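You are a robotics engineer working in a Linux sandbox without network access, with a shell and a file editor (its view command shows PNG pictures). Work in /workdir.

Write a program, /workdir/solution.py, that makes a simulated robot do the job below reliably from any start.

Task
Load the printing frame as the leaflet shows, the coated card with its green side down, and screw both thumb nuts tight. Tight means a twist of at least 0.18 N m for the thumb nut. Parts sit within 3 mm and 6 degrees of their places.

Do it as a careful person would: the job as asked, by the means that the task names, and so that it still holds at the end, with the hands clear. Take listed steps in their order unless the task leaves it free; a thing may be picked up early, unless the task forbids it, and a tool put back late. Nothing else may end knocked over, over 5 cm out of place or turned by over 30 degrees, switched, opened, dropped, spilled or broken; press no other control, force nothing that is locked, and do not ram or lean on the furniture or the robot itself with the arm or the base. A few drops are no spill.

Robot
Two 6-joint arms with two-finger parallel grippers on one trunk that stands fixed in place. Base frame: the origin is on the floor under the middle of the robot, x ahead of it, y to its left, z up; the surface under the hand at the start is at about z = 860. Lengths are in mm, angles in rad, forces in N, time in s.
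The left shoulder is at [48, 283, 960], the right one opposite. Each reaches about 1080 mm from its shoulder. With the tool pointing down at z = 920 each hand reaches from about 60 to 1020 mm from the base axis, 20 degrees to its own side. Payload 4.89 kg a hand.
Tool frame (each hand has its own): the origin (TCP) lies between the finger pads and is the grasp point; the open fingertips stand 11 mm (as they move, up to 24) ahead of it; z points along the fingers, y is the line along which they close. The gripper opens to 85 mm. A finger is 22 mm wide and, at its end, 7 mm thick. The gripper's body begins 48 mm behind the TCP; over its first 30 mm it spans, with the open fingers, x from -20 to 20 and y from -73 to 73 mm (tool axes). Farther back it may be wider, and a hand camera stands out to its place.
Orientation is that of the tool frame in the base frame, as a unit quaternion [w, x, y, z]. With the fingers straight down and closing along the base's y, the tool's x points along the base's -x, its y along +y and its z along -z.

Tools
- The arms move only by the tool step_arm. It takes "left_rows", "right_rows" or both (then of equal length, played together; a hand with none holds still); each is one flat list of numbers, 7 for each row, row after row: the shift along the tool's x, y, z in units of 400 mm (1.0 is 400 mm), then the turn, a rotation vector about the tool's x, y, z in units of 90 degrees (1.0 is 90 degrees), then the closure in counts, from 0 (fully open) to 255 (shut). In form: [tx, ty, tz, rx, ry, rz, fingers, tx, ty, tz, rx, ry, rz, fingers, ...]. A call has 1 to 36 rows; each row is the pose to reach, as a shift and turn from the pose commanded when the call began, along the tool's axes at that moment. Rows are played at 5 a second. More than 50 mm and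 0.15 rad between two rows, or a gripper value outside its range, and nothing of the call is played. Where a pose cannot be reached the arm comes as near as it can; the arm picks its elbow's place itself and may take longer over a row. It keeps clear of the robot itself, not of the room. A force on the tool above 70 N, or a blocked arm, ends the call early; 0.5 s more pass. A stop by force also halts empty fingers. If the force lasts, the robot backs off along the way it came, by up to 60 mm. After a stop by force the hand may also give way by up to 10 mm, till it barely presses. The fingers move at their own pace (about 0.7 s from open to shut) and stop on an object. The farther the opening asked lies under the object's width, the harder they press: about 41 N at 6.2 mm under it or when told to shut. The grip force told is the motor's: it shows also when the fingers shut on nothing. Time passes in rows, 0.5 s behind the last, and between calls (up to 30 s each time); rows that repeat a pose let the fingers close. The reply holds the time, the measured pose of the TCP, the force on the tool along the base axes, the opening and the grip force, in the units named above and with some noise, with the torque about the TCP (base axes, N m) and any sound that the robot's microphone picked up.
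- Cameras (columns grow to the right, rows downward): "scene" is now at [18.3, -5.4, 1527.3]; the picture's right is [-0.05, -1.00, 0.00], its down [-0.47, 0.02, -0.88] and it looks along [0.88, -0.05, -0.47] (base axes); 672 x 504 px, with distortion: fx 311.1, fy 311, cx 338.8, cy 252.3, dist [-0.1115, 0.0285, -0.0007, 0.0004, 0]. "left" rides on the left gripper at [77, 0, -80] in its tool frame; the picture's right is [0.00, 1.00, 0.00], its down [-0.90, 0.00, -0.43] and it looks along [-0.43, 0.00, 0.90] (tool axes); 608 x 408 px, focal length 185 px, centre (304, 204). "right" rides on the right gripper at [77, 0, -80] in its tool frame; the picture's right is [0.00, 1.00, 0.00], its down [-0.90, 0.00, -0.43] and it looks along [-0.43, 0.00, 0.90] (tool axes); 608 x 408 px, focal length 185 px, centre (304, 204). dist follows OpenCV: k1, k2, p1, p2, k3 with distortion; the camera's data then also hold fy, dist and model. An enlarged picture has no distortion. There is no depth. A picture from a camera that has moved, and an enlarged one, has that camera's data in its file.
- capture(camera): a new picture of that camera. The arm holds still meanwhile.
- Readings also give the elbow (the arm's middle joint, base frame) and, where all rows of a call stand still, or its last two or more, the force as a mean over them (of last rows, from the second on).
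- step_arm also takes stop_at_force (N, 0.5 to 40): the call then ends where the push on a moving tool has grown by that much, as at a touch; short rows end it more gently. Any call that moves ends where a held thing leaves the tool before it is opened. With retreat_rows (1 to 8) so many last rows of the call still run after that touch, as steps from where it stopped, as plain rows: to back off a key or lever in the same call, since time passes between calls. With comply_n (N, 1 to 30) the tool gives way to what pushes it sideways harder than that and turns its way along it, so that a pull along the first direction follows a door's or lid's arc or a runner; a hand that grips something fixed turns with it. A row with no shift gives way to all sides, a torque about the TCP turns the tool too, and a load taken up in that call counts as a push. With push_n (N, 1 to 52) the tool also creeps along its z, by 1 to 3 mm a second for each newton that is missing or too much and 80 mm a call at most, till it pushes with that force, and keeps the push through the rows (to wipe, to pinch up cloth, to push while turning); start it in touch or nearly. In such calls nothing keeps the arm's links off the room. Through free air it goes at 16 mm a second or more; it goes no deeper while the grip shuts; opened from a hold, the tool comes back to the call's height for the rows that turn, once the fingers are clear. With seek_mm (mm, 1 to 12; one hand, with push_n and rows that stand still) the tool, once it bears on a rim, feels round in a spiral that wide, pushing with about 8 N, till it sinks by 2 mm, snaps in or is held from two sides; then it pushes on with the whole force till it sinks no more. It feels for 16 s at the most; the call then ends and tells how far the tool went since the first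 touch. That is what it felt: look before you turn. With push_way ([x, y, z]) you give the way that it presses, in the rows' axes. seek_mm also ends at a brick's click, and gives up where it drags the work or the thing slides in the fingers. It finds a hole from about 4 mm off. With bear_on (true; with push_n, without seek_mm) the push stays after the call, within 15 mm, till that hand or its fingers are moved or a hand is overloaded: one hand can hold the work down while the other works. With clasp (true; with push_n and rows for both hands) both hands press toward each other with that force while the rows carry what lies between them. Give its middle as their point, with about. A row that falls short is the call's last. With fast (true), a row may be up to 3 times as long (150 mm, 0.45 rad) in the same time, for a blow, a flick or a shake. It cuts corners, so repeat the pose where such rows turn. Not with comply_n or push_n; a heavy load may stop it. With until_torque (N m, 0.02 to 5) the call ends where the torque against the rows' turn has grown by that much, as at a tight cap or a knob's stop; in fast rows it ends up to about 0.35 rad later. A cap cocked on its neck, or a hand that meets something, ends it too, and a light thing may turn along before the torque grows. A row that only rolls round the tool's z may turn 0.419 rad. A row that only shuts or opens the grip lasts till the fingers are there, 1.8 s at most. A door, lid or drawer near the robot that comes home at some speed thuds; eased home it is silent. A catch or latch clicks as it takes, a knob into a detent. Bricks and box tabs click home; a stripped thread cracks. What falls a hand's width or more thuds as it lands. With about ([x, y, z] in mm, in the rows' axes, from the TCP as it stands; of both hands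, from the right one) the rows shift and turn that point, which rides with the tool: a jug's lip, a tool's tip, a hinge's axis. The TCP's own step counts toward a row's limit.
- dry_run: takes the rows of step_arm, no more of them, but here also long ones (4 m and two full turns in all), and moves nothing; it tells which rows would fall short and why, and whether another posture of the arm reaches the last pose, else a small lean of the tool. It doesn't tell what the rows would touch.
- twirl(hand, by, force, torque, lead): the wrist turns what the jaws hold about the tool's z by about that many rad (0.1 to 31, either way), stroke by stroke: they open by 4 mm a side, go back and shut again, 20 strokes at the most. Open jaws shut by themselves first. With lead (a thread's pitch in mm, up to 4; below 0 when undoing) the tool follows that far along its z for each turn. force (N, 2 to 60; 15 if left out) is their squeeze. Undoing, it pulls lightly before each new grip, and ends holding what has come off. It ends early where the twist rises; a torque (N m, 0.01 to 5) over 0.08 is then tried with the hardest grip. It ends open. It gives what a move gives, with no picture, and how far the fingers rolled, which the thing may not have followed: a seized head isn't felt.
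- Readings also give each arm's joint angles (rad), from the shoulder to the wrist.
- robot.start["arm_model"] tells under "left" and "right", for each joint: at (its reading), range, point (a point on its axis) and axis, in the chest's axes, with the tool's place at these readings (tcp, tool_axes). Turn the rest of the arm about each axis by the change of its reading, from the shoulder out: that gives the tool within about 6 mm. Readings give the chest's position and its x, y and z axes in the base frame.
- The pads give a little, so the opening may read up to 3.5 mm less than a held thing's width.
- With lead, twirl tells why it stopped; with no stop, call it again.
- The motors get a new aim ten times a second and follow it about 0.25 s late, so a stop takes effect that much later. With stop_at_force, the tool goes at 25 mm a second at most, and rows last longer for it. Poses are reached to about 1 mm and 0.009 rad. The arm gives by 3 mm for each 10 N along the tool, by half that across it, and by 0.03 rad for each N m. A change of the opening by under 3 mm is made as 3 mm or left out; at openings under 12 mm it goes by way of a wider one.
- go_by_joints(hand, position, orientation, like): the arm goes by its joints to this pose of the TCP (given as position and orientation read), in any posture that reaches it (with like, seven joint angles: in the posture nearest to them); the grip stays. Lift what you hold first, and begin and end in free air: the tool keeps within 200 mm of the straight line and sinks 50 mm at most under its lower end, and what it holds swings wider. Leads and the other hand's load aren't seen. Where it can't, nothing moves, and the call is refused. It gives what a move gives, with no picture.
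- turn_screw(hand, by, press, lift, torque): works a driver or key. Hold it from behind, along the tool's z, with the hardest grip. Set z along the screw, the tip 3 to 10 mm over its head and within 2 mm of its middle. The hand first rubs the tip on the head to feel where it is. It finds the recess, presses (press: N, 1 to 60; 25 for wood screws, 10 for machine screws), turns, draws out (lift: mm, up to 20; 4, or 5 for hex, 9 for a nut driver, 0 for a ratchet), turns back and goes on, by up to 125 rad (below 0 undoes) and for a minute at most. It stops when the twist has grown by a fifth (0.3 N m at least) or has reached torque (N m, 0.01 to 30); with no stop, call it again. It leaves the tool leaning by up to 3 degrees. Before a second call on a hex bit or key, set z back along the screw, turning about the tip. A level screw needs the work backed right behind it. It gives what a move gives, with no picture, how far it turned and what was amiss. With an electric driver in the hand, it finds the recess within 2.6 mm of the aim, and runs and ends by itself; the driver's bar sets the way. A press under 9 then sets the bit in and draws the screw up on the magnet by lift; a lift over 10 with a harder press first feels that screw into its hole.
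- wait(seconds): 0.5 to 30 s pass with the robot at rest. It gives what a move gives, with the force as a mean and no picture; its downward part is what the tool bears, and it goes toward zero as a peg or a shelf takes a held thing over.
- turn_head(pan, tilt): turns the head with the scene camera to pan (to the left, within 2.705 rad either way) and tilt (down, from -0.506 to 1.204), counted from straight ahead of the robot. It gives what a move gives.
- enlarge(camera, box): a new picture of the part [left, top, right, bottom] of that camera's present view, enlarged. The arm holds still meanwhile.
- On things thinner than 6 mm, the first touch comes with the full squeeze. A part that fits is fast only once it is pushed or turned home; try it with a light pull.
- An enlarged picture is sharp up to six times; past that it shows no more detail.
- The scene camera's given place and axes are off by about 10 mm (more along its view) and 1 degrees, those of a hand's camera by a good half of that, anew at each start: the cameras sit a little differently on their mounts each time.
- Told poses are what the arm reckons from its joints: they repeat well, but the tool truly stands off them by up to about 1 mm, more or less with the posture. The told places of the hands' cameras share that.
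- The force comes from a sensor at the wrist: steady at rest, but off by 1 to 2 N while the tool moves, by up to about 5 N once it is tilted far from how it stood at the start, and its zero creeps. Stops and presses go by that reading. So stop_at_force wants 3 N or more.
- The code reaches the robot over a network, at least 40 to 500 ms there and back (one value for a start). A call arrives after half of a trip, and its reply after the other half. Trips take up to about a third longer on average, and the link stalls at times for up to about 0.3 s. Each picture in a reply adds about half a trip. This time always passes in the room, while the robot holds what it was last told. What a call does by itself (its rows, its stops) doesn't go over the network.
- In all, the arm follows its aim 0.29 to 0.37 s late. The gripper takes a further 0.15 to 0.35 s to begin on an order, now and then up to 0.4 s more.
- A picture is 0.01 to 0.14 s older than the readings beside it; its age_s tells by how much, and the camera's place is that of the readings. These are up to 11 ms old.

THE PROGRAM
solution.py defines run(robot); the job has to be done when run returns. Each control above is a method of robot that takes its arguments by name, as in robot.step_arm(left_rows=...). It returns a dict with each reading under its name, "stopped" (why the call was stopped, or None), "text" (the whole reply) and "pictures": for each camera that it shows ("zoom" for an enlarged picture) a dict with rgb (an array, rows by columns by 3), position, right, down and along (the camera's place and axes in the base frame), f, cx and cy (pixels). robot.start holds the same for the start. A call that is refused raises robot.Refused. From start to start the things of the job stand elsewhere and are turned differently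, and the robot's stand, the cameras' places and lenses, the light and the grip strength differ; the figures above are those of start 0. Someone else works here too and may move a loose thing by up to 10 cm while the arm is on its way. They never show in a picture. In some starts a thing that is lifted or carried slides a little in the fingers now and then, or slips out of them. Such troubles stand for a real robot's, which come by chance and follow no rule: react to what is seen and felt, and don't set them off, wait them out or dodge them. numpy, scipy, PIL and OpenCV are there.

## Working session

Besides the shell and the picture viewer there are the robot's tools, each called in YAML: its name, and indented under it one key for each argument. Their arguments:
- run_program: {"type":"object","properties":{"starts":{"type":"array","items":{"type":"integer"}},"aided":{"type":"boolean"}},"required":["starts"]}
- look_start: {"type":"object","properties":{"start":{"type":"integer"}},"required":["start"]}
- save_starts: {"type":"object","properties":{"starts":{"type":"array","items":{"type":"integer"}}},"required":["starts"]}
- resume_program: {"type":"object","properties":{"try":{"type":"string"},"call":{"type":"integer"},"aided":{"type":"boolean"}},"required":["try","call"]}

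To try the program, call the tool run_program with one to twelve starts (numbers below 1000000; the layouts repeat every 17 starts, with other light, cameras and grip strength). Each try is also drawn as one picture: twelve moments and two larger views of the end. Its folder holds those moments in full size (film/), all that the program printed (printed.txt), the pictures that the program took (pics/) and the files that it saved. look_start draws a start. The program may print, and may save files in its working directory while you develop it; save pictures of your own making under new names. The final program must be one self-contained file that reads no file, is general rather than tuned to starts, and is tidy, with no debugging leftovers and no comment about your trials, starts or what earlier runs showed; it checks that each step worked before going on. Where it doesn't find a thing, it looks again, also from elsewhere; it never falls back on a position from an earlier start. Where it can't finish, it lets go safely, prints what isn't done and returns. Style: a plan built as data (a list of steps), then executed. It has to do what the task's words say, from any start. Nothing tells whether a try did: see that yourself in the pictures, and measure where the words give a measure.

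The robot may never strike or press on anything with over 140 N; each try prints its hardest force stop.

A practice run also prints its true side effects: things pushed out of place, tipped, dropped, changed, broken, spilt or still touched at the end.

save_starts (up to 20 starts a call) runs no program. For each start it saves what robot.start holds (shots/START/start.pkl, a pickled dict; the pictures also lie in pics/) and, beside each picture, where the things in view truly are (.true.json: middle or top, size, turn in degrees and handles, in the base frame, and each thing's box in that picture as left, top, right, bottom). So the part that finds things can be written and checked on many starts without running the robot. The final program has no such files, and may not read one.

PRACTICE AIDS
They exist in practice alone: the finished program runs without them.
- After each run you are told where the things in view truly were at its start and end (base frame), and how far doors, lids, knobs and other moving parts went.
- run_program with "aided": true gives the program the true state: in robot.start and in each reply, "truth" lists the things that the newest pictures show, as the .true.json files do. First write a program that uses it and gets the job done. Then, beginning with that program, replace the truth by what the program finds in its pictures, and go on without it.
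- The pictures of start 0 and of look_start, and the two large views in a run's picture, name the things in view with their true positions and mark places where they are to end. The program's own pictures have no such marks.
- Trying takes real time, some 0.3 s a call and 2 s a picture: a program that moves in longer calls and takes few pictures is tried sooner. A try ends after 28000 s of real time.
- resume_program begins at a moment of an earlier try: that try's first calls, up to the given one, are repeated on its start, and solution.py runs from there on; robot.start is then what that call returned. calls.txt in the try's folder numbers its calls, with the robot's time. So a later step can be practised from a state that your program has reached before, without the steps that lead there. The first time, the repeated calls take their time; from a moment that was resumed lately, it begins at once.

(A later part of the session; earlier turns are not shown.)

```bash
cd /workdir; cat dev/p3_kit.py dev/p4_vision.py
```

```text
# ---------------------------------------------------------------- shapes

def box(xs, ys, zs):
    """A box as (pose of its middle, half sizes)."""
    return pose(np.mean([xs, ys, zs], axis=1)), np.ptp([xs, ys, zs], axis=1) / 2


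def carried(by, boxes):
    return [(by @ middle, half) for middle, half in boxes]


def corners(boxes):
    return np.vstack([apply(middle, np.array(list(product((-1, 1), repeat=3))) * half) for middle, half in boxes])


def crossings(origins, directions, boxes, margin=0.0):
    """Where rays enter and leave each box (boxes x rays); they miss it where enter > leave."""
    middles, halves = np.array([m for m, _ in boxes]), np.array([h for _, h in boxes])[:, None] + margin
    start = (np.atleast_2d(origins) - middles[:, None, :3, 3]) @ middles[:, :3, :3]
    along = np.atleast_2d(directions) @ middles[:, :3, :3] + 1e-9
    low, high = (-halves - start) / along, (halves - start) / along
    return np.minimum(low, high).max(axis=2), np.maximum(low, high).min(axis=2)


def height_under(points, boxes, margin=0.0):
    """The top of whatever stands at the points' places on the bench."""
    enter, leave = crossings(np.asarray(points) * (1, 1, 0), Z, boxes, np.array([margin, margin, 0]))
    return np.where(enter < leave, leave, 0).max(axis=0)


def hand_boxes(opening):
    """The pads, knuckles, links and palm of a gripper, in its tool frame."""
    lead, half = fingertip_lead(opening), opening / 2
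    boxes = [box((-20, 20), (-73, 73), (-78, -48))]
    for side in (-1, 1):
        boxes += [box((-11, 11), (side * half, side * (half + 7)), (lead - 38, lead)),
                  box((-8, 8), (side * (half + 5), side * (half + 15)), (lead - 48, lead - 14)),
                  box((-17, 17), (side * (half - 6), side * (half + 28)), (-50, lead - 37))]
    return boxes


WRIST_BOXES = [box((-42, 42), (-45, 45), (-190, -78)), box((40, 95), (-25, 25), (-110, -70)),
               box((-60, 60), (-60, 60), (-300, -190))]


def outline_edges(outline, z, up=1, spacing=1.5):
    """Points on a closed, level edge: rows of position, direction and the two faces' normals."""
    rows = []
    for a, b in zip(outline, np.roll(outline, -1, axis=0)):
        along = unit(np.append(np.subtract(b, a), 0))
        count = max(int(np.linalg.norm(np.subtract(b, a)) / spacing), 1)
        rows += [(np.append(a + np.subtract(b, a) * t, z), along, up * Z, np.cross(along, Z))
                 for t in (np.arange(count) + 0.5) / count]
    return np.array(rows)


def rectangle(half_x, half_y):
    return np.array([(half_x, -half_y), (half_x, half_y), (-half_x, half_y), (-half_x, -half_y)])


def circle(radius, y=0.0, count=16):
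    turns = np.arange(count) * 2 * np.pi / count
    return np.column_stack([np.cos(turns), np.sin(turns)]) * radius / np.cos(np.pi / count) + (0, y)


# ---------------------------------------------------------------- the kit

STUD_PLACES, STUD_RADIUS, STUD_HEIGHT = (-56.0, 56.0), 3.0, 21.0
FRAME_HEIGHT, BOARD_THICKNESS, RAIL_HEIGHT = 18.0, 8.0, 10.0
FRAME_HALF, POCKET_HALF, NOTCH_HALF, NOTCH_DEPTH = (46.0, 70.0), (29.2, 43.2), 13.5, 12.0


@dataclass(eq=False)
class Part:
    """A thing of the kit.  Its seat is the height of its middle over the frame's top."""
    name: str
    size: tuple
    colours: tuple
    seat: float = 0.0
    wrong_side: str = None
    holes: tuple = ()
    glossy: bool = False
    pose: np.ndarray = None
    home: np.ndarray = None
    solid_depth = 30.0

    @property
    def body(self):
        return [(np.eye(4), np.array(self.size) / 2)]

    @property
    def face_height(self):
        return self.size[2] / 2

    @cached_property
    def edges(self):
        outlines = [rectangle(self.size[0] / 2, self.size[1] / 2)] + [circle(4.0, y)[::-1] for y in self.holes]
        return np.vstack([outline_edges(outlines[0], -self.face_height, -1)]
                         + [outline_edges(outline, self.face_height) for outline in outlines])


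class Frame(Part):
    """The printing frame; its origin is the middle of its top."""
    face_height, solid_depth = 0.0, 16.0

    @property
    def body(self):
        (outer_x, outer_y), (inner_x, inner_y) = FRAME_HALF, POCKET_HALF
        boxes = [box((-outer_x, outer_x), (-outer_y, outer_y), (-FRAME_HEIGHT, -NOTCH_DEPTH - 2))]
        for side, y in zip((-1, 1), STUD_PLACES):
            boxes += [box((-outer_x, outer_x), (side * inner_y, side * outer_y), (-FRAME_HEIGHT, 0)),
                      box((side * inner_x, side * outer_x), (-inner_y, inner_y), (-FRAME_HEIGHT, -NOTCH_DEPTH)),
                      box((-STUD_RADIUS, STUD_RADIUS), (y - STUD_RADIUS, y + STUD_RADIUS), (0, STUD_HEIGHT))]
            boxes += [box((side * inner_x, side * outer_x), (end * NOTCH_HALF, end * inner_y), (-FRAME_HEIGHT, 0))
                      for end in (-1, 1)]
        return boxes

    @cached_property
    def edges(self):
        (outer_x, outer_y), (inner_x, inner_y) = FRAME_HALF, POCKET_HALF
        right = [(inner_x, inner_y), (inner_x, NOTCH_HALF), (outer_x, NOTCH_HALF), (outer_x, outer_y)]
        half = np.vstack([right, np.multiply(right, (-1, 1))[::-1]])
        return np.vstack([outline_edges(half, 0), outline_edges(-half, 0)]
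                         + [outline_edges(circle(2.0, y), STUD_HEIGHT) for y in STUD_PLACES])


class Nut(Part):
    """A thumb nut; its origin is the middle of its head."""
    face_height = 0.0
    HEAD_HALF, HUB_END = 4.75, -10.25
    RINGS = np.array([(12.2, HEAD_HALF), (12.75, 3.7), (12.75, -3.7), (12.2, -HEAD_HALF), (7.0, HUB_END)])

    @property
    def body(self):
        return [box((-12, 12), (-12, 12), (-self.HEAD_HALF, self.HEAD_HALF)), box((-6, 6), (-6, 6), (self.HUB_END, 0))]

    def extent(self, axis, directions):
        """How far the nut reaches from its origin in each direction."""
        along = np.asarray(directions) @ axis
        across = np.sqrt(np.maximum(1 - along ** 2, 1e-4))
        return np.max(np.multiply.outer(across, self.RINGS[:, 0]) + np.multiply.outer(along, self.RINGS[:, 1]), axis=-1)


# ---------------------------------------------------------------- vision

# Colours as logarithms of red / green, green / blue and brightness against the bench: mean and spread.
COLOURS = {
    "wood": ((0.00, -0.02, -0.10), (0.03, 0.05, 0.40)),
    "teal": ((-0.39, -0.20, 0.10), (0.05, 0.05, 0.35)),
    "black": ((-0.14, -0.29, -1.20), (0.06, 0.08, 0.40)),
    "white": ((-0.18, -0.24, 0.30), (0.04, 0.05, 0.40)),
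    "green": ((-0.28, 0.60, 0.25), (0.06, 0.15, 0.40)),
    "cream": ((-0.13, -0.19, 0.30), (0.035, 0.045, 0.35)),
    "red": ((0.85, -0.18, -0.95), (0.20, 0.10, 0.40)),
    "orange": ((0.17, 0.21, -0.05), (0.04, 0.07, 0.35)),
    "steel": ((-0.13, -0.21, 0.00), (0.04, 0.06, 0.50)),
    "mahogany": ((0.08, -0.13, -0.75), (0.08, 0.07, 0.40)),
}


def tones(rgb):
    red, green, blue = np.moveaxis(np.log(rgb + 4.0), -1, 0)
    return np.stack([red - green, green - blue, green], axis=-1)


def camera_pose(picture):
    return pose(picture["position"], np.transpose([picture["right"], picture["down"], picture["along"]]))


class View:
    """A picture, where it was taken from, and the boxes that hide a part of it."""

    def __init__(self, picture, camera, bench_tone=0.0, screens=()):
        self.rgb = cv2.GaussianBlur(picture["rgb"].astype(np.float32), (0, 0), 1.0)
        self.focal, self.centre = picture["f"], np.array([picture["cx"], picture["cy"]]) - 0.5
        self.camera, self.bench_tone, self.screens = camera, bench_tone, list(screens)

    @property
    def eye(self):
        return self.camera[:3, 3]

    def project(self, points):
        local = apply(inverse(self.camera), points)
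        return local[..., :2] / np.maximum(local[..., 2:], 1e-3) * self.focal + self.centre

    def rays(self, pixels):
        """Directions in the camera's own axes."""
        return np.concatenate([(pixels - self.centre) / self.focal, np.ones_like(pixels[..., :1])], axis=-1)

    def sample(self, pixels):
        return cv2.remap(self.rgb, pixels.astype(np.float32), None, cv2.INTER_LINEAR, borderMode=cv2.BORDER_REPLICATE)

    def shows(self, points, others=()):
        """Which points lie in the picture with nothing in front of them."""
        pixels = self.project(points)
        seen = ((pixels > 3) & (pixels < np.array(self.rgb.shape[1::-1]) - 4)).all(axis=1)
        for boxes, margin in ((self.screens, 0.5), (others, -0.3)):
            if len(boxes):
                enter, leave = crossings(self.eye, points - self.eye, boxes, margin)
                seen &= ~((enter < leave) & (enter < 1) & (leave > 0)).any(axis=0)
        return seen

    def likeness(self, rgb, colours):
        """From 0 to 1, how much more like one of these colours than like bare wood each pixel is."""
        tone = tones(rgb) - self.bench_tone
        if "brass" in colours:
            glare = (rgb[..., 1] > 235) & (rgb[..., 2] < 0.85 * rgb[..., 1])
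            return np.maximum(expit((tone[..., 1] - tone[..., 0] - 0.23) * 30) * (tone[..., 0] > -0.16), glare)

        def distance(colour):
            return np.sum(((tone - COLOURS[colour][0]) / COLOURS[colour][1]) ** 2, axis=-1)
        return expit((np.minimum(distance("wood"), 14) - np.min([distance(c) for c in colours], axis=0)) / 2)

    def plan_view(self, plane, half_x, half_y, cell):
        """The picture laid flat on a plane: its grid of points, their colours and which are seen."""
        xs, ys = (np.arange(-(half // cell), half // cell + 1) * cell for half in (half_x, half_y))
        grid = apply(plane, np.stack([*np.meshgrid(xs, ys, indexing="ij"), np.zeros((len(xs), len(ys)))], axis=-1))
        return grid, self.sample(self.project(grid)), self.shows(grid.reshape(-1, 3)).reshape(grid.shape[:2])


def spot(view, part, colours, around, reach, swing=90):
    """Places near a pose where the part's colours fill its outline and end there: (score, pose), best first."""
    cell = 1.0 if max(reach) < 40 else 2.0
    radius = np.hypot(*part.size[:2]) / 2 + 6
    grid, rgb, seen = view.plan_view(around @ shift(z=part.face_height), reach[0] + radius, reach[1] + radius, cell)
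    like = ((view.likeness(rgb, colours) - 0.5) * seen).astype(np.float32)
    border = int(radius // cell)
    x, y = np.meshgrid(*[np.arange(-border, border + 1) * cell] * 2, indexing="ij")
    yaws = np.arange(-swing, swing + 1, 5 if swing > 20 else 2.5)
    scores = []
    for cos, sin in zip(np.cos(np.radians(yaws)), np.sin(np.radians(yaws))):
        beyond = np.maximum(abs(x * cos + y * sin) - part.size[0] / 2, abs(y * cos - x * sin) - part.size[1] / 2)
        inside, fringe = (beyond < 0) & (beyond > -part.solid_depth), (beyond > 0) & (beyond < 6)
        kernel = (inside / inside.sum() - 0.7 * fringe / fringe.sum()).astype(np.float32)
        scores.append(cv2.filter2D(like, -1, kernel)[border:-border, border:-border] + 0.15)
    best, which = np.max(scores, axis=0), np.argmax(scores, axis=0)
    peaks = np.argwhere((best == ndimage.maximum_filter(best, int(30 / cell))) & (best > 0.4))
    found = [(best[i, j], pose(grid[i + border, j + border], around[:3, :3]) @ turn(Z, yaws[which[i, j]])
              @ shift(z=-part.face_height)) for i, j in peaks]
    return sorted(found, key=lambda item: -item[0])


def edge_marks(view, part, at, reach, others=()):
    """Look for the part's edges within a reach of where they should be.

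    Returns the model points that found an edge, the normals (camera axes) of the planes through the
    camera and those edges, and the share of the visible points that found one close by.
    """
    points, along, top, flank = part.edges.transpose(1, 0, 2)
    to_eye = apply(inverse(at), view.eye) - points
    facing = np.maximum(np.sum(top * to_eye, axis=1), np.sum(flank * to_eye, axis=1)) > 0
    wanted = facing & view.shows(apply(at, points), others)
    points, along, scale = points[wanted], along[wanted], view.focal / np.linalg.norm(to_eye[wanted], axis=1)
    if len(points) < 20:
        return points[:0], points[:0], 0.0
    pixels = view.project(apply(at, points))
    tangent = unit(view.project(apply(at, points + along)) - pixels)
    normal = tangent[:, ::-1] * (1, -1)
    width = max(reach * scale.mean(), 1.0)
    offsets = np.arange(-np.ceil(2 * width) - 2, np.ceil(2 * width) + 2.1, 0.5)
    lines = pixels[:, None] + offsets[:, None] * normal[:, None]
    profile = np.mean([view.sample(lines + slide * tangent[:, None]) for slide in (-2, -1, 0, 1, 2)], axis=0)
    steps = profile[:, 2:] - profile[:, :-2]
    if part.glossy:
        redness, blueness, _ = view.bench_tone + COLOURS["white"][0]
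        sheen = unit(np.exp([redness, 0, -blueness]))
        steps = 2.5 * (steps - 0.85 * (steps @ sheen)[..., None] * sheen)
    slope = np.linalg.norm(steps, axis=2)
    before, here, after = slope[:, :-2], slope[:, 1:-1], slope[:, 2:]
    contrast = here / (profile[:, 2:-2].mean(axis=2) + 30)
    merit = ((here >= before) & (here > after) & (contrast > 0.015)) * contrast / (contrast + 0.08)
    choice = np.argmax(merit * np.exp(-(offsets[2:-2] / width) ** 2 / 2), axis=1)
    before, here, after, merit = (a[np.arange(len(points)), choice] for a in (before, here, after, merit))
    offset = offsets[2:-2][choice] + 0.25 * (before - after) / np.minimum(before - 2 * here + after, -1e-6)
    hit = merit > 0
    edge = (pixels + offset[:, None] * normal)[hit]
    planes = unit(np.cross(view.rays(edge), view.rays(edge + tangent[hit])))
    return points[hit], planes, np.mean(hit & (abs(offset) < np.maximum(0.4 * scale, 1.0)))


def misfit(points, planes, at, camera):
    return np.sum(apply(inverse(camera) @ at, points) * planes, axis=1)


def fit_edges(views, part, guess, slack, others=(), reaches=(3.0, 2.0, 1.2, 0.7, 0.4)):
    """Settle a part's edges onto those in the views.  slack: how far (mm, rad) the guess may be out."""
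    change = np.zeros(6)
    for reach in reaches:
        marks = [(*edge_marks(view, part, nudged(guess, change), reach, others)[:2], view) for view in views]

        def residuals(trial):
            at = nudged(guess, trial)
            return np.concatenate([softened(misfit(points, planes, at, view.camera), reach / 2) / 0.7
                                   for points, planes, view in marks] + [trial / slack])
        change = least_squares(residuals, change, method="lm", x_scale=slack, max_nfev=60).x
    at = nudged(guess, change)
    return at, min(edge_marks(view, part, at, reaches[-1], others)[2] for view in views)


def softened(errors, scale):
    """Errors whose squares grow only slowly beyond a scale, so that stray marks count for little."""
    return np.sign(errors) * scale * np.sqrt(np.log1p((errors / scale) ** 2))


def mount_correction(views, sightings, part):
    """How the camera truly sits on its mount, from one still part that it saw from several sides."""
    marks = [edge_marks(view, part, at, 0.4)[:2] for view, at in zip(views, sightings)]

    def residuals(trial):
        correction, at = nudged(np.eye(4), trial[:6]), nudged(sightings[0], trial[6:])
        errors = [softened(misfit(*mark, at, view.camera @ correction), 1.0) for mark, view in zip(marks, views)]
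        return np.concatenate(errors + [trial[:6] / (5, 5, 10, 0.01, 0.01, 0.01), at[:2, 2] / 0.005])
    result = least_squares(residuals, np.zeros(12), x_scale="jac")
    return nudged(np.eye(4), result.x[:6]), nudged(sightings[0], result.x[6:]), np.sqrt(np.mean(result.fun[:-8] ** 2))


def nut_marks(view, point):
    """The brass blob at a point: normals of the planes that graze it, and the ray to its hole if seen."""
    pixel, scale = view.project(point), view.focal / np.linalg.norm(point - view.eye)
    rows, columns = np.indices(view.rgb.shape[:2])
    distance = np.hypot(columns - pixel[0], rows - pixel[1]) / scale
    brush = cv2.getStructuringElement(cv2.MORPH_ELLIPSE, (int(scale) * 2 + 1,) * 2)
    brass = ((view.likeness(view.rgb, ("brass",)) > 0.5) & (distance < 30)).astype(np.uint8)
    labels, count = ndimage.label(cv2.morphologyEx(cv2.morphologyEx(brass, cv2.MORPH_CLOSE, brush),
                                                   cv2.MORPH_OPEN, brush))
    central = np.bincount(labels[distance < 14], minlength=count + 2)[1:]
    if central.max() < 100 * scale ** 2:
        return None
    blob = ndimage.binary_fill_holes(labels == 1 + central.argmax())
    pixels = np.argwhere(blob)[:, ::-1]
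    outward = unit(circle(1.0, count=32))
    rim = pixels[np.argmax(pixels @ outward.T, axis=0)] + 0.3 * outward
    planes = unit(np.cross(view.rays(rim + outward[:, ::-1] * (-1, 1)), view.rays(rim))) @ view.camera[:3, :3].T

    green = view.rgb[..., 1]
    surround = cv2.morphologyEx(green, cv2.MORPH_CLOSE, np.ones((int(7.5 * scale),) * 2, np.uint8))
    labels, count = ndimage.label(cv2.morphologyEx((green < 0.7 * surround).astype(np.uint8), cv2.MORPH_OPEN, brush))
    for label in np.setdiff1d(labels[blob], np.append(labels[~blob], 0)):
        dark = labels == label
        near = cv2.dilate(dark.astype(np.uint8), brush)
        border = cv2.dilate(near, brush) > near
        pixels = np.argwhere(dark)[:, ::-1]
        narrow, wide = 4 * np.sqrt(np.linalg.eigvalsh(np.cov(pixels.T))) / scale
        if 5.2 < wide < 7.8 and narrow > 2 and np.percentile(green[border], 10) > 1.3 * np.median(green[dark]):
            return planes, unit(view.camera[:3, :3] @ view.rays(pixels.mean(axis=0)))
    return planes, None


def fit_nut(sightings, nut, guess, slack):
    """Settle a nut into its outlines.  Returns its pose and the remaining error (mm)."""
    def residuals(trial):
        at = nudged(guess, np.append(trial, 0))
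        middle, axis, errors = at[:3, 3], at[:3, 2], []
        for eye, planes, hole in sightings:
            errors.append(planes @ (middle - eye) + nut.extent(axis, planes))
            if hole is not None:
                mouth = middle + axis * (nut.HEAD_HALF if hole @ axis < 0 else nut.HUB_END)
                errors += [np.cross(hole, mouth - eye)] * 6
        return np.append(softened(np.concatenate(errors), 0.5), trial / slack[:5])
    result = least_squares(residuals, np.zeros(5), method="lm", x_scale=(1, 1, 1, 0.1, 0.1), max_nfev=150)
    return nudged(guess, np.append(result.x, 0)), np.sqrt(np.mean(result.fun[:-5] ** 2))
```

```bash
cd /workdir; cat dev/collect.py; cat dev/v0.py dev/data.py
```

```text
import pickle
LOG=[]
def shot(robot,arm,tag,pts,zoom=True):
    cam=arm if isinstance(arm,str) else arm.name
    p=robot.capture(camera=cam)['pictures'][cam] if cam=='scene' else None
    if p is None:
        C=arm.tool@arm.mount; f,cx,cy,W,H=184.7,304,204,608,408
    else:
        C=pose(p['position'],np.array([p['right'],p['down'],p['along']]).T); f,cx,cy,W,H=p['f'],p['cx'],p['cy'],672,504
    q=apply(inverse(C),pts); uv=q[:,:2]/q[:,2:]*f+[cx,cy]
    lo,hi=uv.min(0),uv.max(0); c=(lo+hi)/2; hw=max((hi[0]-lo[0])/2,(hi[1]-lo[1])/2*W/H,W/14); hw=min(hw,W/2); h=np.array([hw,hw*H/W])
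    c=np.clip(c,h,[W,H]-h)
    r=robot.enlarge(camera=cam,box=[int(round(x)) for x in (*(c-h),*(c+h))])
    p=dict(r['pictures']['zoom']); p['rgb']=cv2.imencode('.png',p['rgb'])[1]
    LOG.append(dict(tag=tag,cam=cam,pic=p,truth=r.get('truth'),tool=None if cam=='scene' else arm.tool,width=None if cam=='scene' else arm.width))
    watch(r,tag)
    return r
KNOWN={}
def watch(r,tag):
    nuts=[]
    for t in r.get('truth') or []:
        if t['name']=='thumb nut': nuts.append(t)
        elif t['name'] in ('glass pane','fern negative','coated card','felt pad','pressure back','pressure bar','printing frame'):
            o=KNOWN.get(t['name'])
            if o and t['name'] not in tag and np.linalg.norm(np.subtract(o['centre'],t['centre']))>3: print('MOVED',tag,t['name'],o['centre'],t['centre'],t.get('yaw'),t.get('tilt'))
            KNOWN[t['name']]=t
    for t in nuts:
        L=KNOWN.setdefault('nuts',[])
        if not any(np.linalg.norm(np.subtract(o['centre'],t['centre']))<3 for o in L):
            if len(L)>=2: print('NUTMOVED',tag,t['centre'],t['yaw'],t['tilt'])
            L.append(t)
def tp(name):
    t=KNOWN[name]; return pose(t['centre'])@turn(Z,(t['yaw']+180)%180-90)
def cube(T,hx,hy,hz=8): return apply(T,list(product((-hx,hx),(-hy,hy),(-hz,hz))))
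def grasp(sign,lean,w,t,off=0):
    return shift(0,off,-t/2-1-0.04*abs(lean))@pointing_down(90*sign,lean)@shift(z=-fingertip_lead(w))
def run(robot):
    try: work(robot)
    except Trouble as e: print('TROUBLE',e)
    finally: pickle.dump(LOG,open('log.pkl','wb'))
def work(robot):
    rd=dict(robot.start); L,R=Arm(robot,'left',rd),Arm(robot,'right',rd)
    for a in (L,R):
        p=robot.start['pictures'][a.name]; a.mount=inverse(a.tool)@pose(p['position'],np.array([p['right'],p['down'],p['along']]).T)
        a.park()
    robot.turn_head(pan=0,tilt=0.66)
    shot(robot,'scene','scene all',cube(shift(780,0,870),220,520))
    shot(robot,'scene','scene l',cube(shift(800,220,870),170,260))
    shot(robot,'scene','scene r',cube(shift(800,-220,870),170,260))
    for a,name in ((L,'coated card'),(R,'felt pad')):
        a.travel(shift(760,170*a.side,1060)@pointing_down(0,-15),1000)
        shot(robot,a,'survey',cube(shift(800,170*a.side,870),150,260))
        for yaw,lean in ((-90,15),(0,-25),(0,15),(90,15)):
            P=tp(name)
            T=pose(P[:3,3])@shift(z=70)@pointing_down(yaw,lean)
            while not a.reaches(T): T=shift(-10)@T
            a.go(T); shot(robot,a,'cal '+name,cube(P,42,56))
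        if a is R:
            for n in KNOWN['nuts'][:2]:
                P=pose(n['centre'])
                for yaw,lean in ((0,-12),(-90,15)):
                    T=P@shift(-10,0,70)@pointing_down(yaw+a.heading(n['centre'])*(yaw==0),lean)
                    while not a.reaches(T): T=shift(-10,-4)@T
                    a.go(T); shot(robot,a,'nutlook',cube(P,30,30))
        a.park()
    for name,a,w,l,t,seat in (('glass pane',L,56,84,3,873.5),('fern negative',L,56,84,2,876),('coated card',L,56,84,3,878.5),('felt pad',R,56,84,3,881.5),('pressure back',R,56,84,6,886),('pressure bar',R,20,134,4,891)):
      for attempt in range(2):
        F=tp('printing frame'); F[2,3]=886
        def leanfor(a,lo=0): return next(x for x in range(lo,45,3) if a.reaches(shift(z=38)@F@grasp(a.side,x,w,t)))
        card=name=='coated card'
        if card: a=L
        G=grasp(-1,25,w,t,-28) if card else grasp(a.side,leanfor(a),w,t)
        for k in range(3):
            P=tp(name); T=shift(z=55)@P@G
            while not a.reaches(T): T=shift(-10)@T
            a.travel(T,960,opening=FULL_OPENING)
            shot(robot,a,'look '+name,cube(P,w/2+12,l/2+12))
            if gap(P,tp(name))[0]<3: break
            print('MOVED on the way',name,P[:3,3],KNOWN[name])
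        P[2,3]=KNOWN[name]['foot_top_z'][0]+t/2
        a.go(shift(z=14)@P@G,opening=w+12,within=.5); a.feel(P@G,step=4); a.fingers(w-SQUEEZE)
        hold=inverse(a.tool)@P
        shot(robot,a,'grip '+name,cube(P,w/2+12,l/2+12))
        if gap(P,tp(name))[0]>3 or not a.holds(w): print('MISS',name,P[:3,3],KNOWN[name],a.width); a.fingers(w+12); a.go(shift(z=30)@a.tool); continue
        def check(tag,a):
            shot(robot,a,tag+' '+name,cube(a.tool@hold,w/2+20,l/2+24))
            d=np.subtract(KNOWN[name]['centre'],(a.tool@hold)[:3,3])
            if np.linalg.norm(d)>2 or not a.holds(w): print('SLID',tag,name,d.round(1),KNOWN[name],a.width,rd[a.name+'_grasp_force']); return False
            return True
        try:
            a.go(shift(z=38)@a.tool,step=20); check('lift',a)
            if card:
                H=shift(560,0,1000)@turn(X,-90)
                L.travel(H@inverse(hold),980,step=30); check('ho',L)
                C=L.tool@hold@turn(X,180); G2=grasp(-1,leanfor(R,25),w,t); C=C@turn(Z,180)
                R.travel(shift(y=-55)@C@G2,1000); shot(robot,R,'holook '+name,cube(C,w/2+12,l/2+12))
                R.go(shift(y=-14)@C@G2,opening=w+12,within=.5); R.feel(C@G2,step=4); R.fingers(w-SQUEEZE)
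                L.fingers(w+12); L.go(shift(0,50,20)@L.tool); L.park()
                a=R; hold=inverse(R.tool)@C; check('ho2',R)
            a.travel(shift(z=36)@F@inverse(hold),940,step=30)
            check('over',a)
            F=tp('printing frame'); F[2,3]=886
            a.go(shift(z=12 if w>30 else 27)@F@inverse(hold),step=15,within=.4)
            check('near',a)
            hit=a.feel(shift(z=seat-886-1)@F@inverse(hold)); a.move(shift(z=.7)@a.tool); a.fingers(w+8)
            a.go(shift(z=32)@a.tool,step=20); a.fingers(FULL_OPENING)
            shot(robot,a,'placed '+name,cube(F,52,76))
            k=KNOWN[name]
            if abs(k['centre'][2]-seat)>1.2 or k['tilt']%179>1: print('BADPLACE',name,k); return
        except Trouble as e:
            print('T',name,e); shot(robot,a,'lost '+name,cube(a.tool,120,120)); print(KNOWN[name]); a.park(); continue
        break
    R.park(); print('done',rd['time'])
from data import *
for f in ('p1_base','p2_arm','p3_kit','p4_vision'): exec(open(f'/workdir/dev/{f}.py').read())
np.set_printoptions(precision=2,suppress=True,linewidth=200)
P={p.name:p for p in [Part('glass pane',(56,84,3),('teal',)),Part('fern negative',(56,84,2),('black','white'),glossy=True),Part('coated card',(56,84,3),('cream','green')),Part('felt pad',(56,84,3),('red',)),Part('pressure back',(56,84,6),('orange',)),Part('pressure bar',(20,134,4),('steel',),holes=STUD_PLACES)]}
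FR=Frame('frame',(92,140,18),('mahogany',))
NUT=Nut('nut',(26,26,15),('brass',))
def tone_of(l):
    p=pic(l); v=View(p,camera_pose(p),screens=[] if l['tool'] is None else carried(l['tool'],hand_boxes(l['width'])))
    g,rgb,seen=v.plan_view(shift(700,0,865),250,400,5); return np.median(tones(rgb[seen]),0)
def mkview(l,tone,corr=np.eye(4)):
    p=pic(l); return View(p,camera_pose(p)@corr,tone,[] if l['tool'] is None else carried(l['tool'],hand_boxes(l['width'])))
def truth(l,name):
    for t in l['truth']:
        if t['name']==name: return t
def tpose(t):
    c=np.array(t['centre']); 
    if t['size'][2]==3: c[2]+=.5
    return pose(c)@turn(Z,(t['yaw']+180)%180-90)
def draw(v,items,boxes=()):
    im=v.rgb.astype(np.uint8).copy()
    for part,at in items:
        for u in v.project(apply(at,part.edges[:,0])): cv2.circle(im,tuple(int(x) for x in (u*16).round()),8,(0,255,255),-1,16,4)
    for b in boxes:
        c=v.project(corners([b]))
        if np.abs(c).max()<1e4: cv2.polylines(im,[cv2.convexHull(c.astype(np.int32))],True,(255,0,255))
    return im
GL=.9
import pickle,glob,cv2,numpy as np
def logs(pattern='runs/01[45]_start*/log.pkl'):
    out={}
    for f in sorted(glob.glob('/workdir/'+pattern)):
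        out[int(f.split('start')[1].split('/')[0])]=pickle.load(open(f,'rb'))
    return out
def pic(l):
    p=dict(l['pic']); p['rgb']=cv2.imdecode(p['rgb'],1); return p
def sheet(ims,cols,out='/workdir/pics/m.png',labels=None,maxw=1900):
    h=max(i.shape[0] for i in ims); w=max(i.shape[1] for i in ims); rows=-(-len(ims)//cols)
    M=np.zeros((rows*h,cols*w,3),np.uint8)
    for k,i in enumerate(ims):
        i=np.ascontiguousarray(i if i.ndim==3 else np.dstack([i]*3)).astype(np.uint8)
        if labels: cv2.putText(i,str(labels[k]),(3,14),0,.5,(255,255,0),1,16)
        M[k//cols*h:k//cols*h+i.shape[0],k%cols*w:k%cols*w+i.shape[1]]=i
    if M.shape[1]>maxw: M=cv2.resize(M,(maxw,int(M.shape[0]*maxw/M.shape[1])),interpolation=cv2.INTER_AREA)
    cv2.imwrite(out,M[...,::-1])
```

```bash
cd /workdir; ls; cat dev/v3.py dev/v4.py dev/v5.py dev/v6.py | head -220
```

```text
dev
pics
runs
shots
solution.py
start0
exec(open('v0.py').read())
D=logs(); CAL=pickle.load(open('cal.pkl','rb'))
ims=[]
for s in (100,108,2,11):
    for l in D[s]:
        if l['tag'] in('look fern negative',):
            corr,tn=CAL[s,l['cam']]; v=mkview(l,tn,corr); T=tpose(truth(l,'fern negative'))
            g,rgb,seen=v.plan_view(T@shift(z=1),34,48,.2); ims.append(np.clip(rgb*2,0,255))
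sheet(ims,4)
# frame geometry residuals
res={}
for s,L in D.items():
    for l in L:
        k,_,n=l['tag'].partition(' ')
        ft=truth(l,'printing frame')
        if k!='placed' or not ft or n=='pressure bar': continue
        corr,tn=CAL[s,l['cam']]; v=mkview(l,tn,corr); F=pose([*ft['centre'][:2],885])
        o=carried(tpose(truth(l,n)),P[n].body)
        fa,fs=fit_edges([v],FR,F,np.array([3,3,3,.004,.004,.02]),o)
        res.setdefault('z',[]).append(fa[2,3])
        pts,pl,_=edge_marks(v,FR,fa,.6,o)
        M=inverse(v.camera)@fa; nrm=pl@M[:3,:3]; e=misfit(pts,pl,fa,v.camera)
        for key,m,ax in (('outer_x',np.isclose(abs(pts[:,0]),46),0),('outer_y',np.isclose(abs(pts[:,1]),70),1),('inner_x',np.isclose(abs(pts[:,0]),POCKET_HALF[0]),0),('inner_y',np.isclose(abs(pts[:,1]),POCKET_HALF[1]),1),('notch',np.isclose(abs(pts[:,1]),13.5),1)):
            if m.any(): res.setdefault(key,[]).append(np.median(-e[m]/nrm[m,ax]*np.sign(pts[m,ax])))
        eye=apply(inverse(fa),v.eye)
        for y in STUD_PLACES:
            m=(pts[:,2]>5)&(np.sign(pts[:,1])==np.sign(y))
            if m.sum()>12:
                rad=unit((pts[m]-[0,y,0])*[1,1,0]); A=np.c_[nrm[m,0],nrm[m,1],(nrm[m]*rad).sum(1)]
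                d=np.linalg.lstsq(A,-e[m],rcond=None)[0]; slope=(y-eye[1])/(eye[2]-21)
                res.setdefault('stud',[]).append([slope*np.sign(y),d[1]*np.sign(y),d[2]])
for k,v in res.items():
    v=np.array(v)
    if k=='stud': print('stud dz,dy',np.polyfit(v[:,0],v[:,1],1),'dr',np.median(v[:,2]))
    else: print(k,len(v),np.median(v).round(2),v.std().round(2))
print(truth(D[108][22],'printing frame'))
exec(open('v0.py').read())
import time
D=logs(); CAL=pickle.load(open('cal.pkl','rb')); ims=[]; ALL=[]
AX=[unit(np.array(a,float)) for a in product((-1,0,1),repeat=3) if any(a) and sum(map(abs,a))!=2]
def drawnut(v,at):
    im=v.rgb.astype(np.uint8).copy()
    for r,z in list(NUT.RINGS[[0,3,4]])+[(3.2,4.75)]:
        c=v.project(apply(at,np.c_[circle(r,count=40),np.full(40,z)])); cv2.polylines(im,[(c*16).round().astype(np.int32)],True,(0,255,255),1,16,4)
    return im
for s,L in D.items():
    ls=[l for l in L if l['tag']=='nutlook']; corr,tn=CAL[s,'right']
    sv=[l for l in L if l['tag']=='survey'][1]
    c=spot(mkview(sv,tn,corr),NUT,NUT.colours,shift(760,-150,872),(220,330),0)
    print(s,'survey',[(round(float(a),2),b[:2,3].round().tolist()) for a,b in c])
    for k in (0,2):
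        vs=[mkview(l,tn,corr) for l in ls[k:k+2]]
        ts=[t for t in ls[k]['truth'] if t['name']=='thumb nut']; t=min(ts,key=lambda t:np.linalg.norm(vs[0].project(np.array(t['centre']))-[304,204]))
        c=np.array(t['centre']); t0=time.time()
        S=[(v.eye,*nut_marks(v,c+[2,-2,3])) for v in vs]
        R=sorted([fit_nut(S,NUT,upright(c,a),np.array([30,30,30,9,9])) for a in AX],key=lambda r:r[1])
        ALL.append((S,R[0][0],t["tilt"])); at,e=R[0]; second=next((r for r in R if angle(r[0][:3,2],at[:3,2])>15),(at,9))
        print('  ',c,'tilt',t['tilt'],'-> %.1f'%angle(at[:3,2],Z),'err',apply(at,[0,0,-2.75])-c,'rms %.2f 2nd %.2f (%d)'%(e,second[1],angle(second[0][:3,2],at[:3,2])),[x[2] is not None for x in S],round(time.time()-t0,1))
        ims+=[cv2.resize(drawnut(v,at)[:,100:508],(236,236),interpolation=cv2.INTER_AREA) for v in vs]
sheet(ims,8)
if len(__import__('sys').argv)>1:
    def tot(q):
        Nut.RINGS=np.array([(q[0],q[2]),(q[1],q[3]),(q[1],-q[4]),(q[0],-q[5]),(q[6],-10.25)]); Nut.HEAD_HALF=q[2]
        out=[]
        for S,at,tl in ALL:
            a,e=fit_nut(S,NUT,at,np.array([30,30,30,9,9])); out+=[e*8,(angle(a[:3,2],Z)-tl)/3]
        return np.array(out)
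    r=least_squares(tot,[12.3,13,4.75,3.7,3.7,4.75,7],diff_step=.02,max_nfev=12); print(r.x,r.fun[::2]/8,r.fun[1::2]*3)
exec(open('v0.py').read())
D=logs(); CAL=pickle.load(open('cal.pkl','rb'))
def six(a): return np.r_[a[:3,3],np.degrees(rotation_vector(a))]
p=P['fern negative']; cases=[]
for s,L in D.items():
    g=[l for l in L if l['tag']=='look glass pane'][0]; corr,tn=CAL[s,'left']; T=tpose(truth(g,'glass pane'))
    off=fit_edges([mkview(g,tn,corr)],P['glass pane'],T,np.array([3,3,3,.05,.05,.05]))[0][:3,3]-T[:3,3]
    for l in L:
        k,_,n=l['tag'].partition(' ')
        if n!=p.name or k not in('look','grip','lift','over','near','placed') or (s==105 and l is not None and truth(l,n)['yaw']!=-90): continue
        v=mkview(l,tn,corr); T=pose(off)@tpose(truth(l,n)); ft=truth(l,'printing frame')
        o=carried(pose(off)@pose([*ft['centre'][:2],886]),FR.body) if ft else []
        cases.append((k,v,T,o,spot(v,p,p.colours,T,(8,8),10)[0][1]))
for GL in (0,.8,.9,.95,1):
    R={}
    for k,v,T,o,g in cases:
        at,sup=fit_edges([v],p,g,np.array([3,3,3,.05,.05,.05]),o); R.setdefault(k,[]).append(np.r_[six(inverse(T)@at),sup])
    print('GL',GL)
    for k,r in R.items(): r=np.array(r); print(f'  {k:7s}',r.mean(0),r.std(0),np.abs(r).max(0)[:6])
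exec(open('v0.py').read())
D=logs(); CAL=pickle.load(open('cal.pkl','rb')); R={}; ims=[]
for s,L in D.items():
    for l in L:
        k,_,n=l['tag'].partition(' ')
        if l['cam']=='scene' or k in('ho','ho2','holook','lost'): continue
        corr,tn=CAL[s,l['cam']]; v=mkview(l,tn,corr)
        for t in l['truth']:
            if t['name'] in P and (k=='survey' or t['name']==n) and not 5<t['tilt']<175:
                p=P[t['name']]; g,rgb,seen=v.plan_view(tpose(t)@shift(z=p.face_height),p.size[0]/2-5,p.size[1]/2-6,2)
                if seen.mean()>.7:
                    f=tones(rgb[seen])-tn
                    if p.glossy: o=np.argsort(f[:,2]); R.setdefault('black',[]).append(f[o[:len(o)//2]]); R.setdefault('white',[]).append(f[o[-len(o)//10:]])
                    else: R.setdefault(t['name']+('pale' if t['tilt']>90 else ''),[]).append(f)
            if t['name']=='printing frame' and k in('survey','placed') and n!='pressure bar':
                for y in(-58,58):
                  for x in(-25,25):
                    g,rgb,seen=v.plan_view(pose([t['centre'][0]+x,t['centre'][1]+y,886]),14,7,2)
                    if seen.mean()>.7: R.setdefault('frame',[]).append(tones(rgb[seen])-tn)
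        if k=='survey':
            F=np.array([x for l2 in L[:9] for x in l2['truth'] if x['name']=='glass pane'][0]['centre'])-[10,245,0]
            for nm,c in(('board',[-100,0,-11]),('table',[-195,0,-19]),('table2',[105,0,-19])):
                g,rgb,seen=v.plan_view(pose(F+c),15,60 if nm=='board' else 250,4)
                if seen.mean()>.3: R.setdefault(nm,[]).append(tones(rgb[seen])-tn)
            g,rgb,seen=v.plan_view(pose(F+[-45,0,-19]),260,520,3); d=(((tones(rgb)-tn-COLOURS['wood'][0])/COLOURS['wood'][1])[...,:2]**2).sum(-1)
            if len(ims)<16 and s in(11,2,100,103): ims+=[(rgb*seen[...,None])[::-1,::-1],((d>10)*seen*255)[::-1,::-1]]
for k,r in R.items():
    a=np.vstack(r); m=np.array([np.median(x,0) for x in r]); print(f'{k:18s}',len(r),'med',np.median(a,0),'p2',np.percentile(a,2,0),'p98',np.percentile(a,98,0),'pic min',m.min(0),'max',m.max(0))
sheet(ims,4)
ims=[]
for s in (108,103):
  for l in D[s]:
    if l['tag'] in('lift felt pad','look pressure bar','lift glass pane','look glass pane','lift pressure bar'):
        corr,tn=CAL[s,l['cam']]; v=mkview(l,tn,corr); T=tpose(truth(l,l['tag'].partition(' ')[2])); T[2,3]=878
        g,rgb,seen=v.plan_view(T,50,70,.25); rgb=rgb*1.4; rgb[::40]*=.7; rgb[:,::40]*=.7; ims.append(np.clip(rgb,0,255))
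sheet(ims[:6],3,out='/workdir/pics/m2.png')
```

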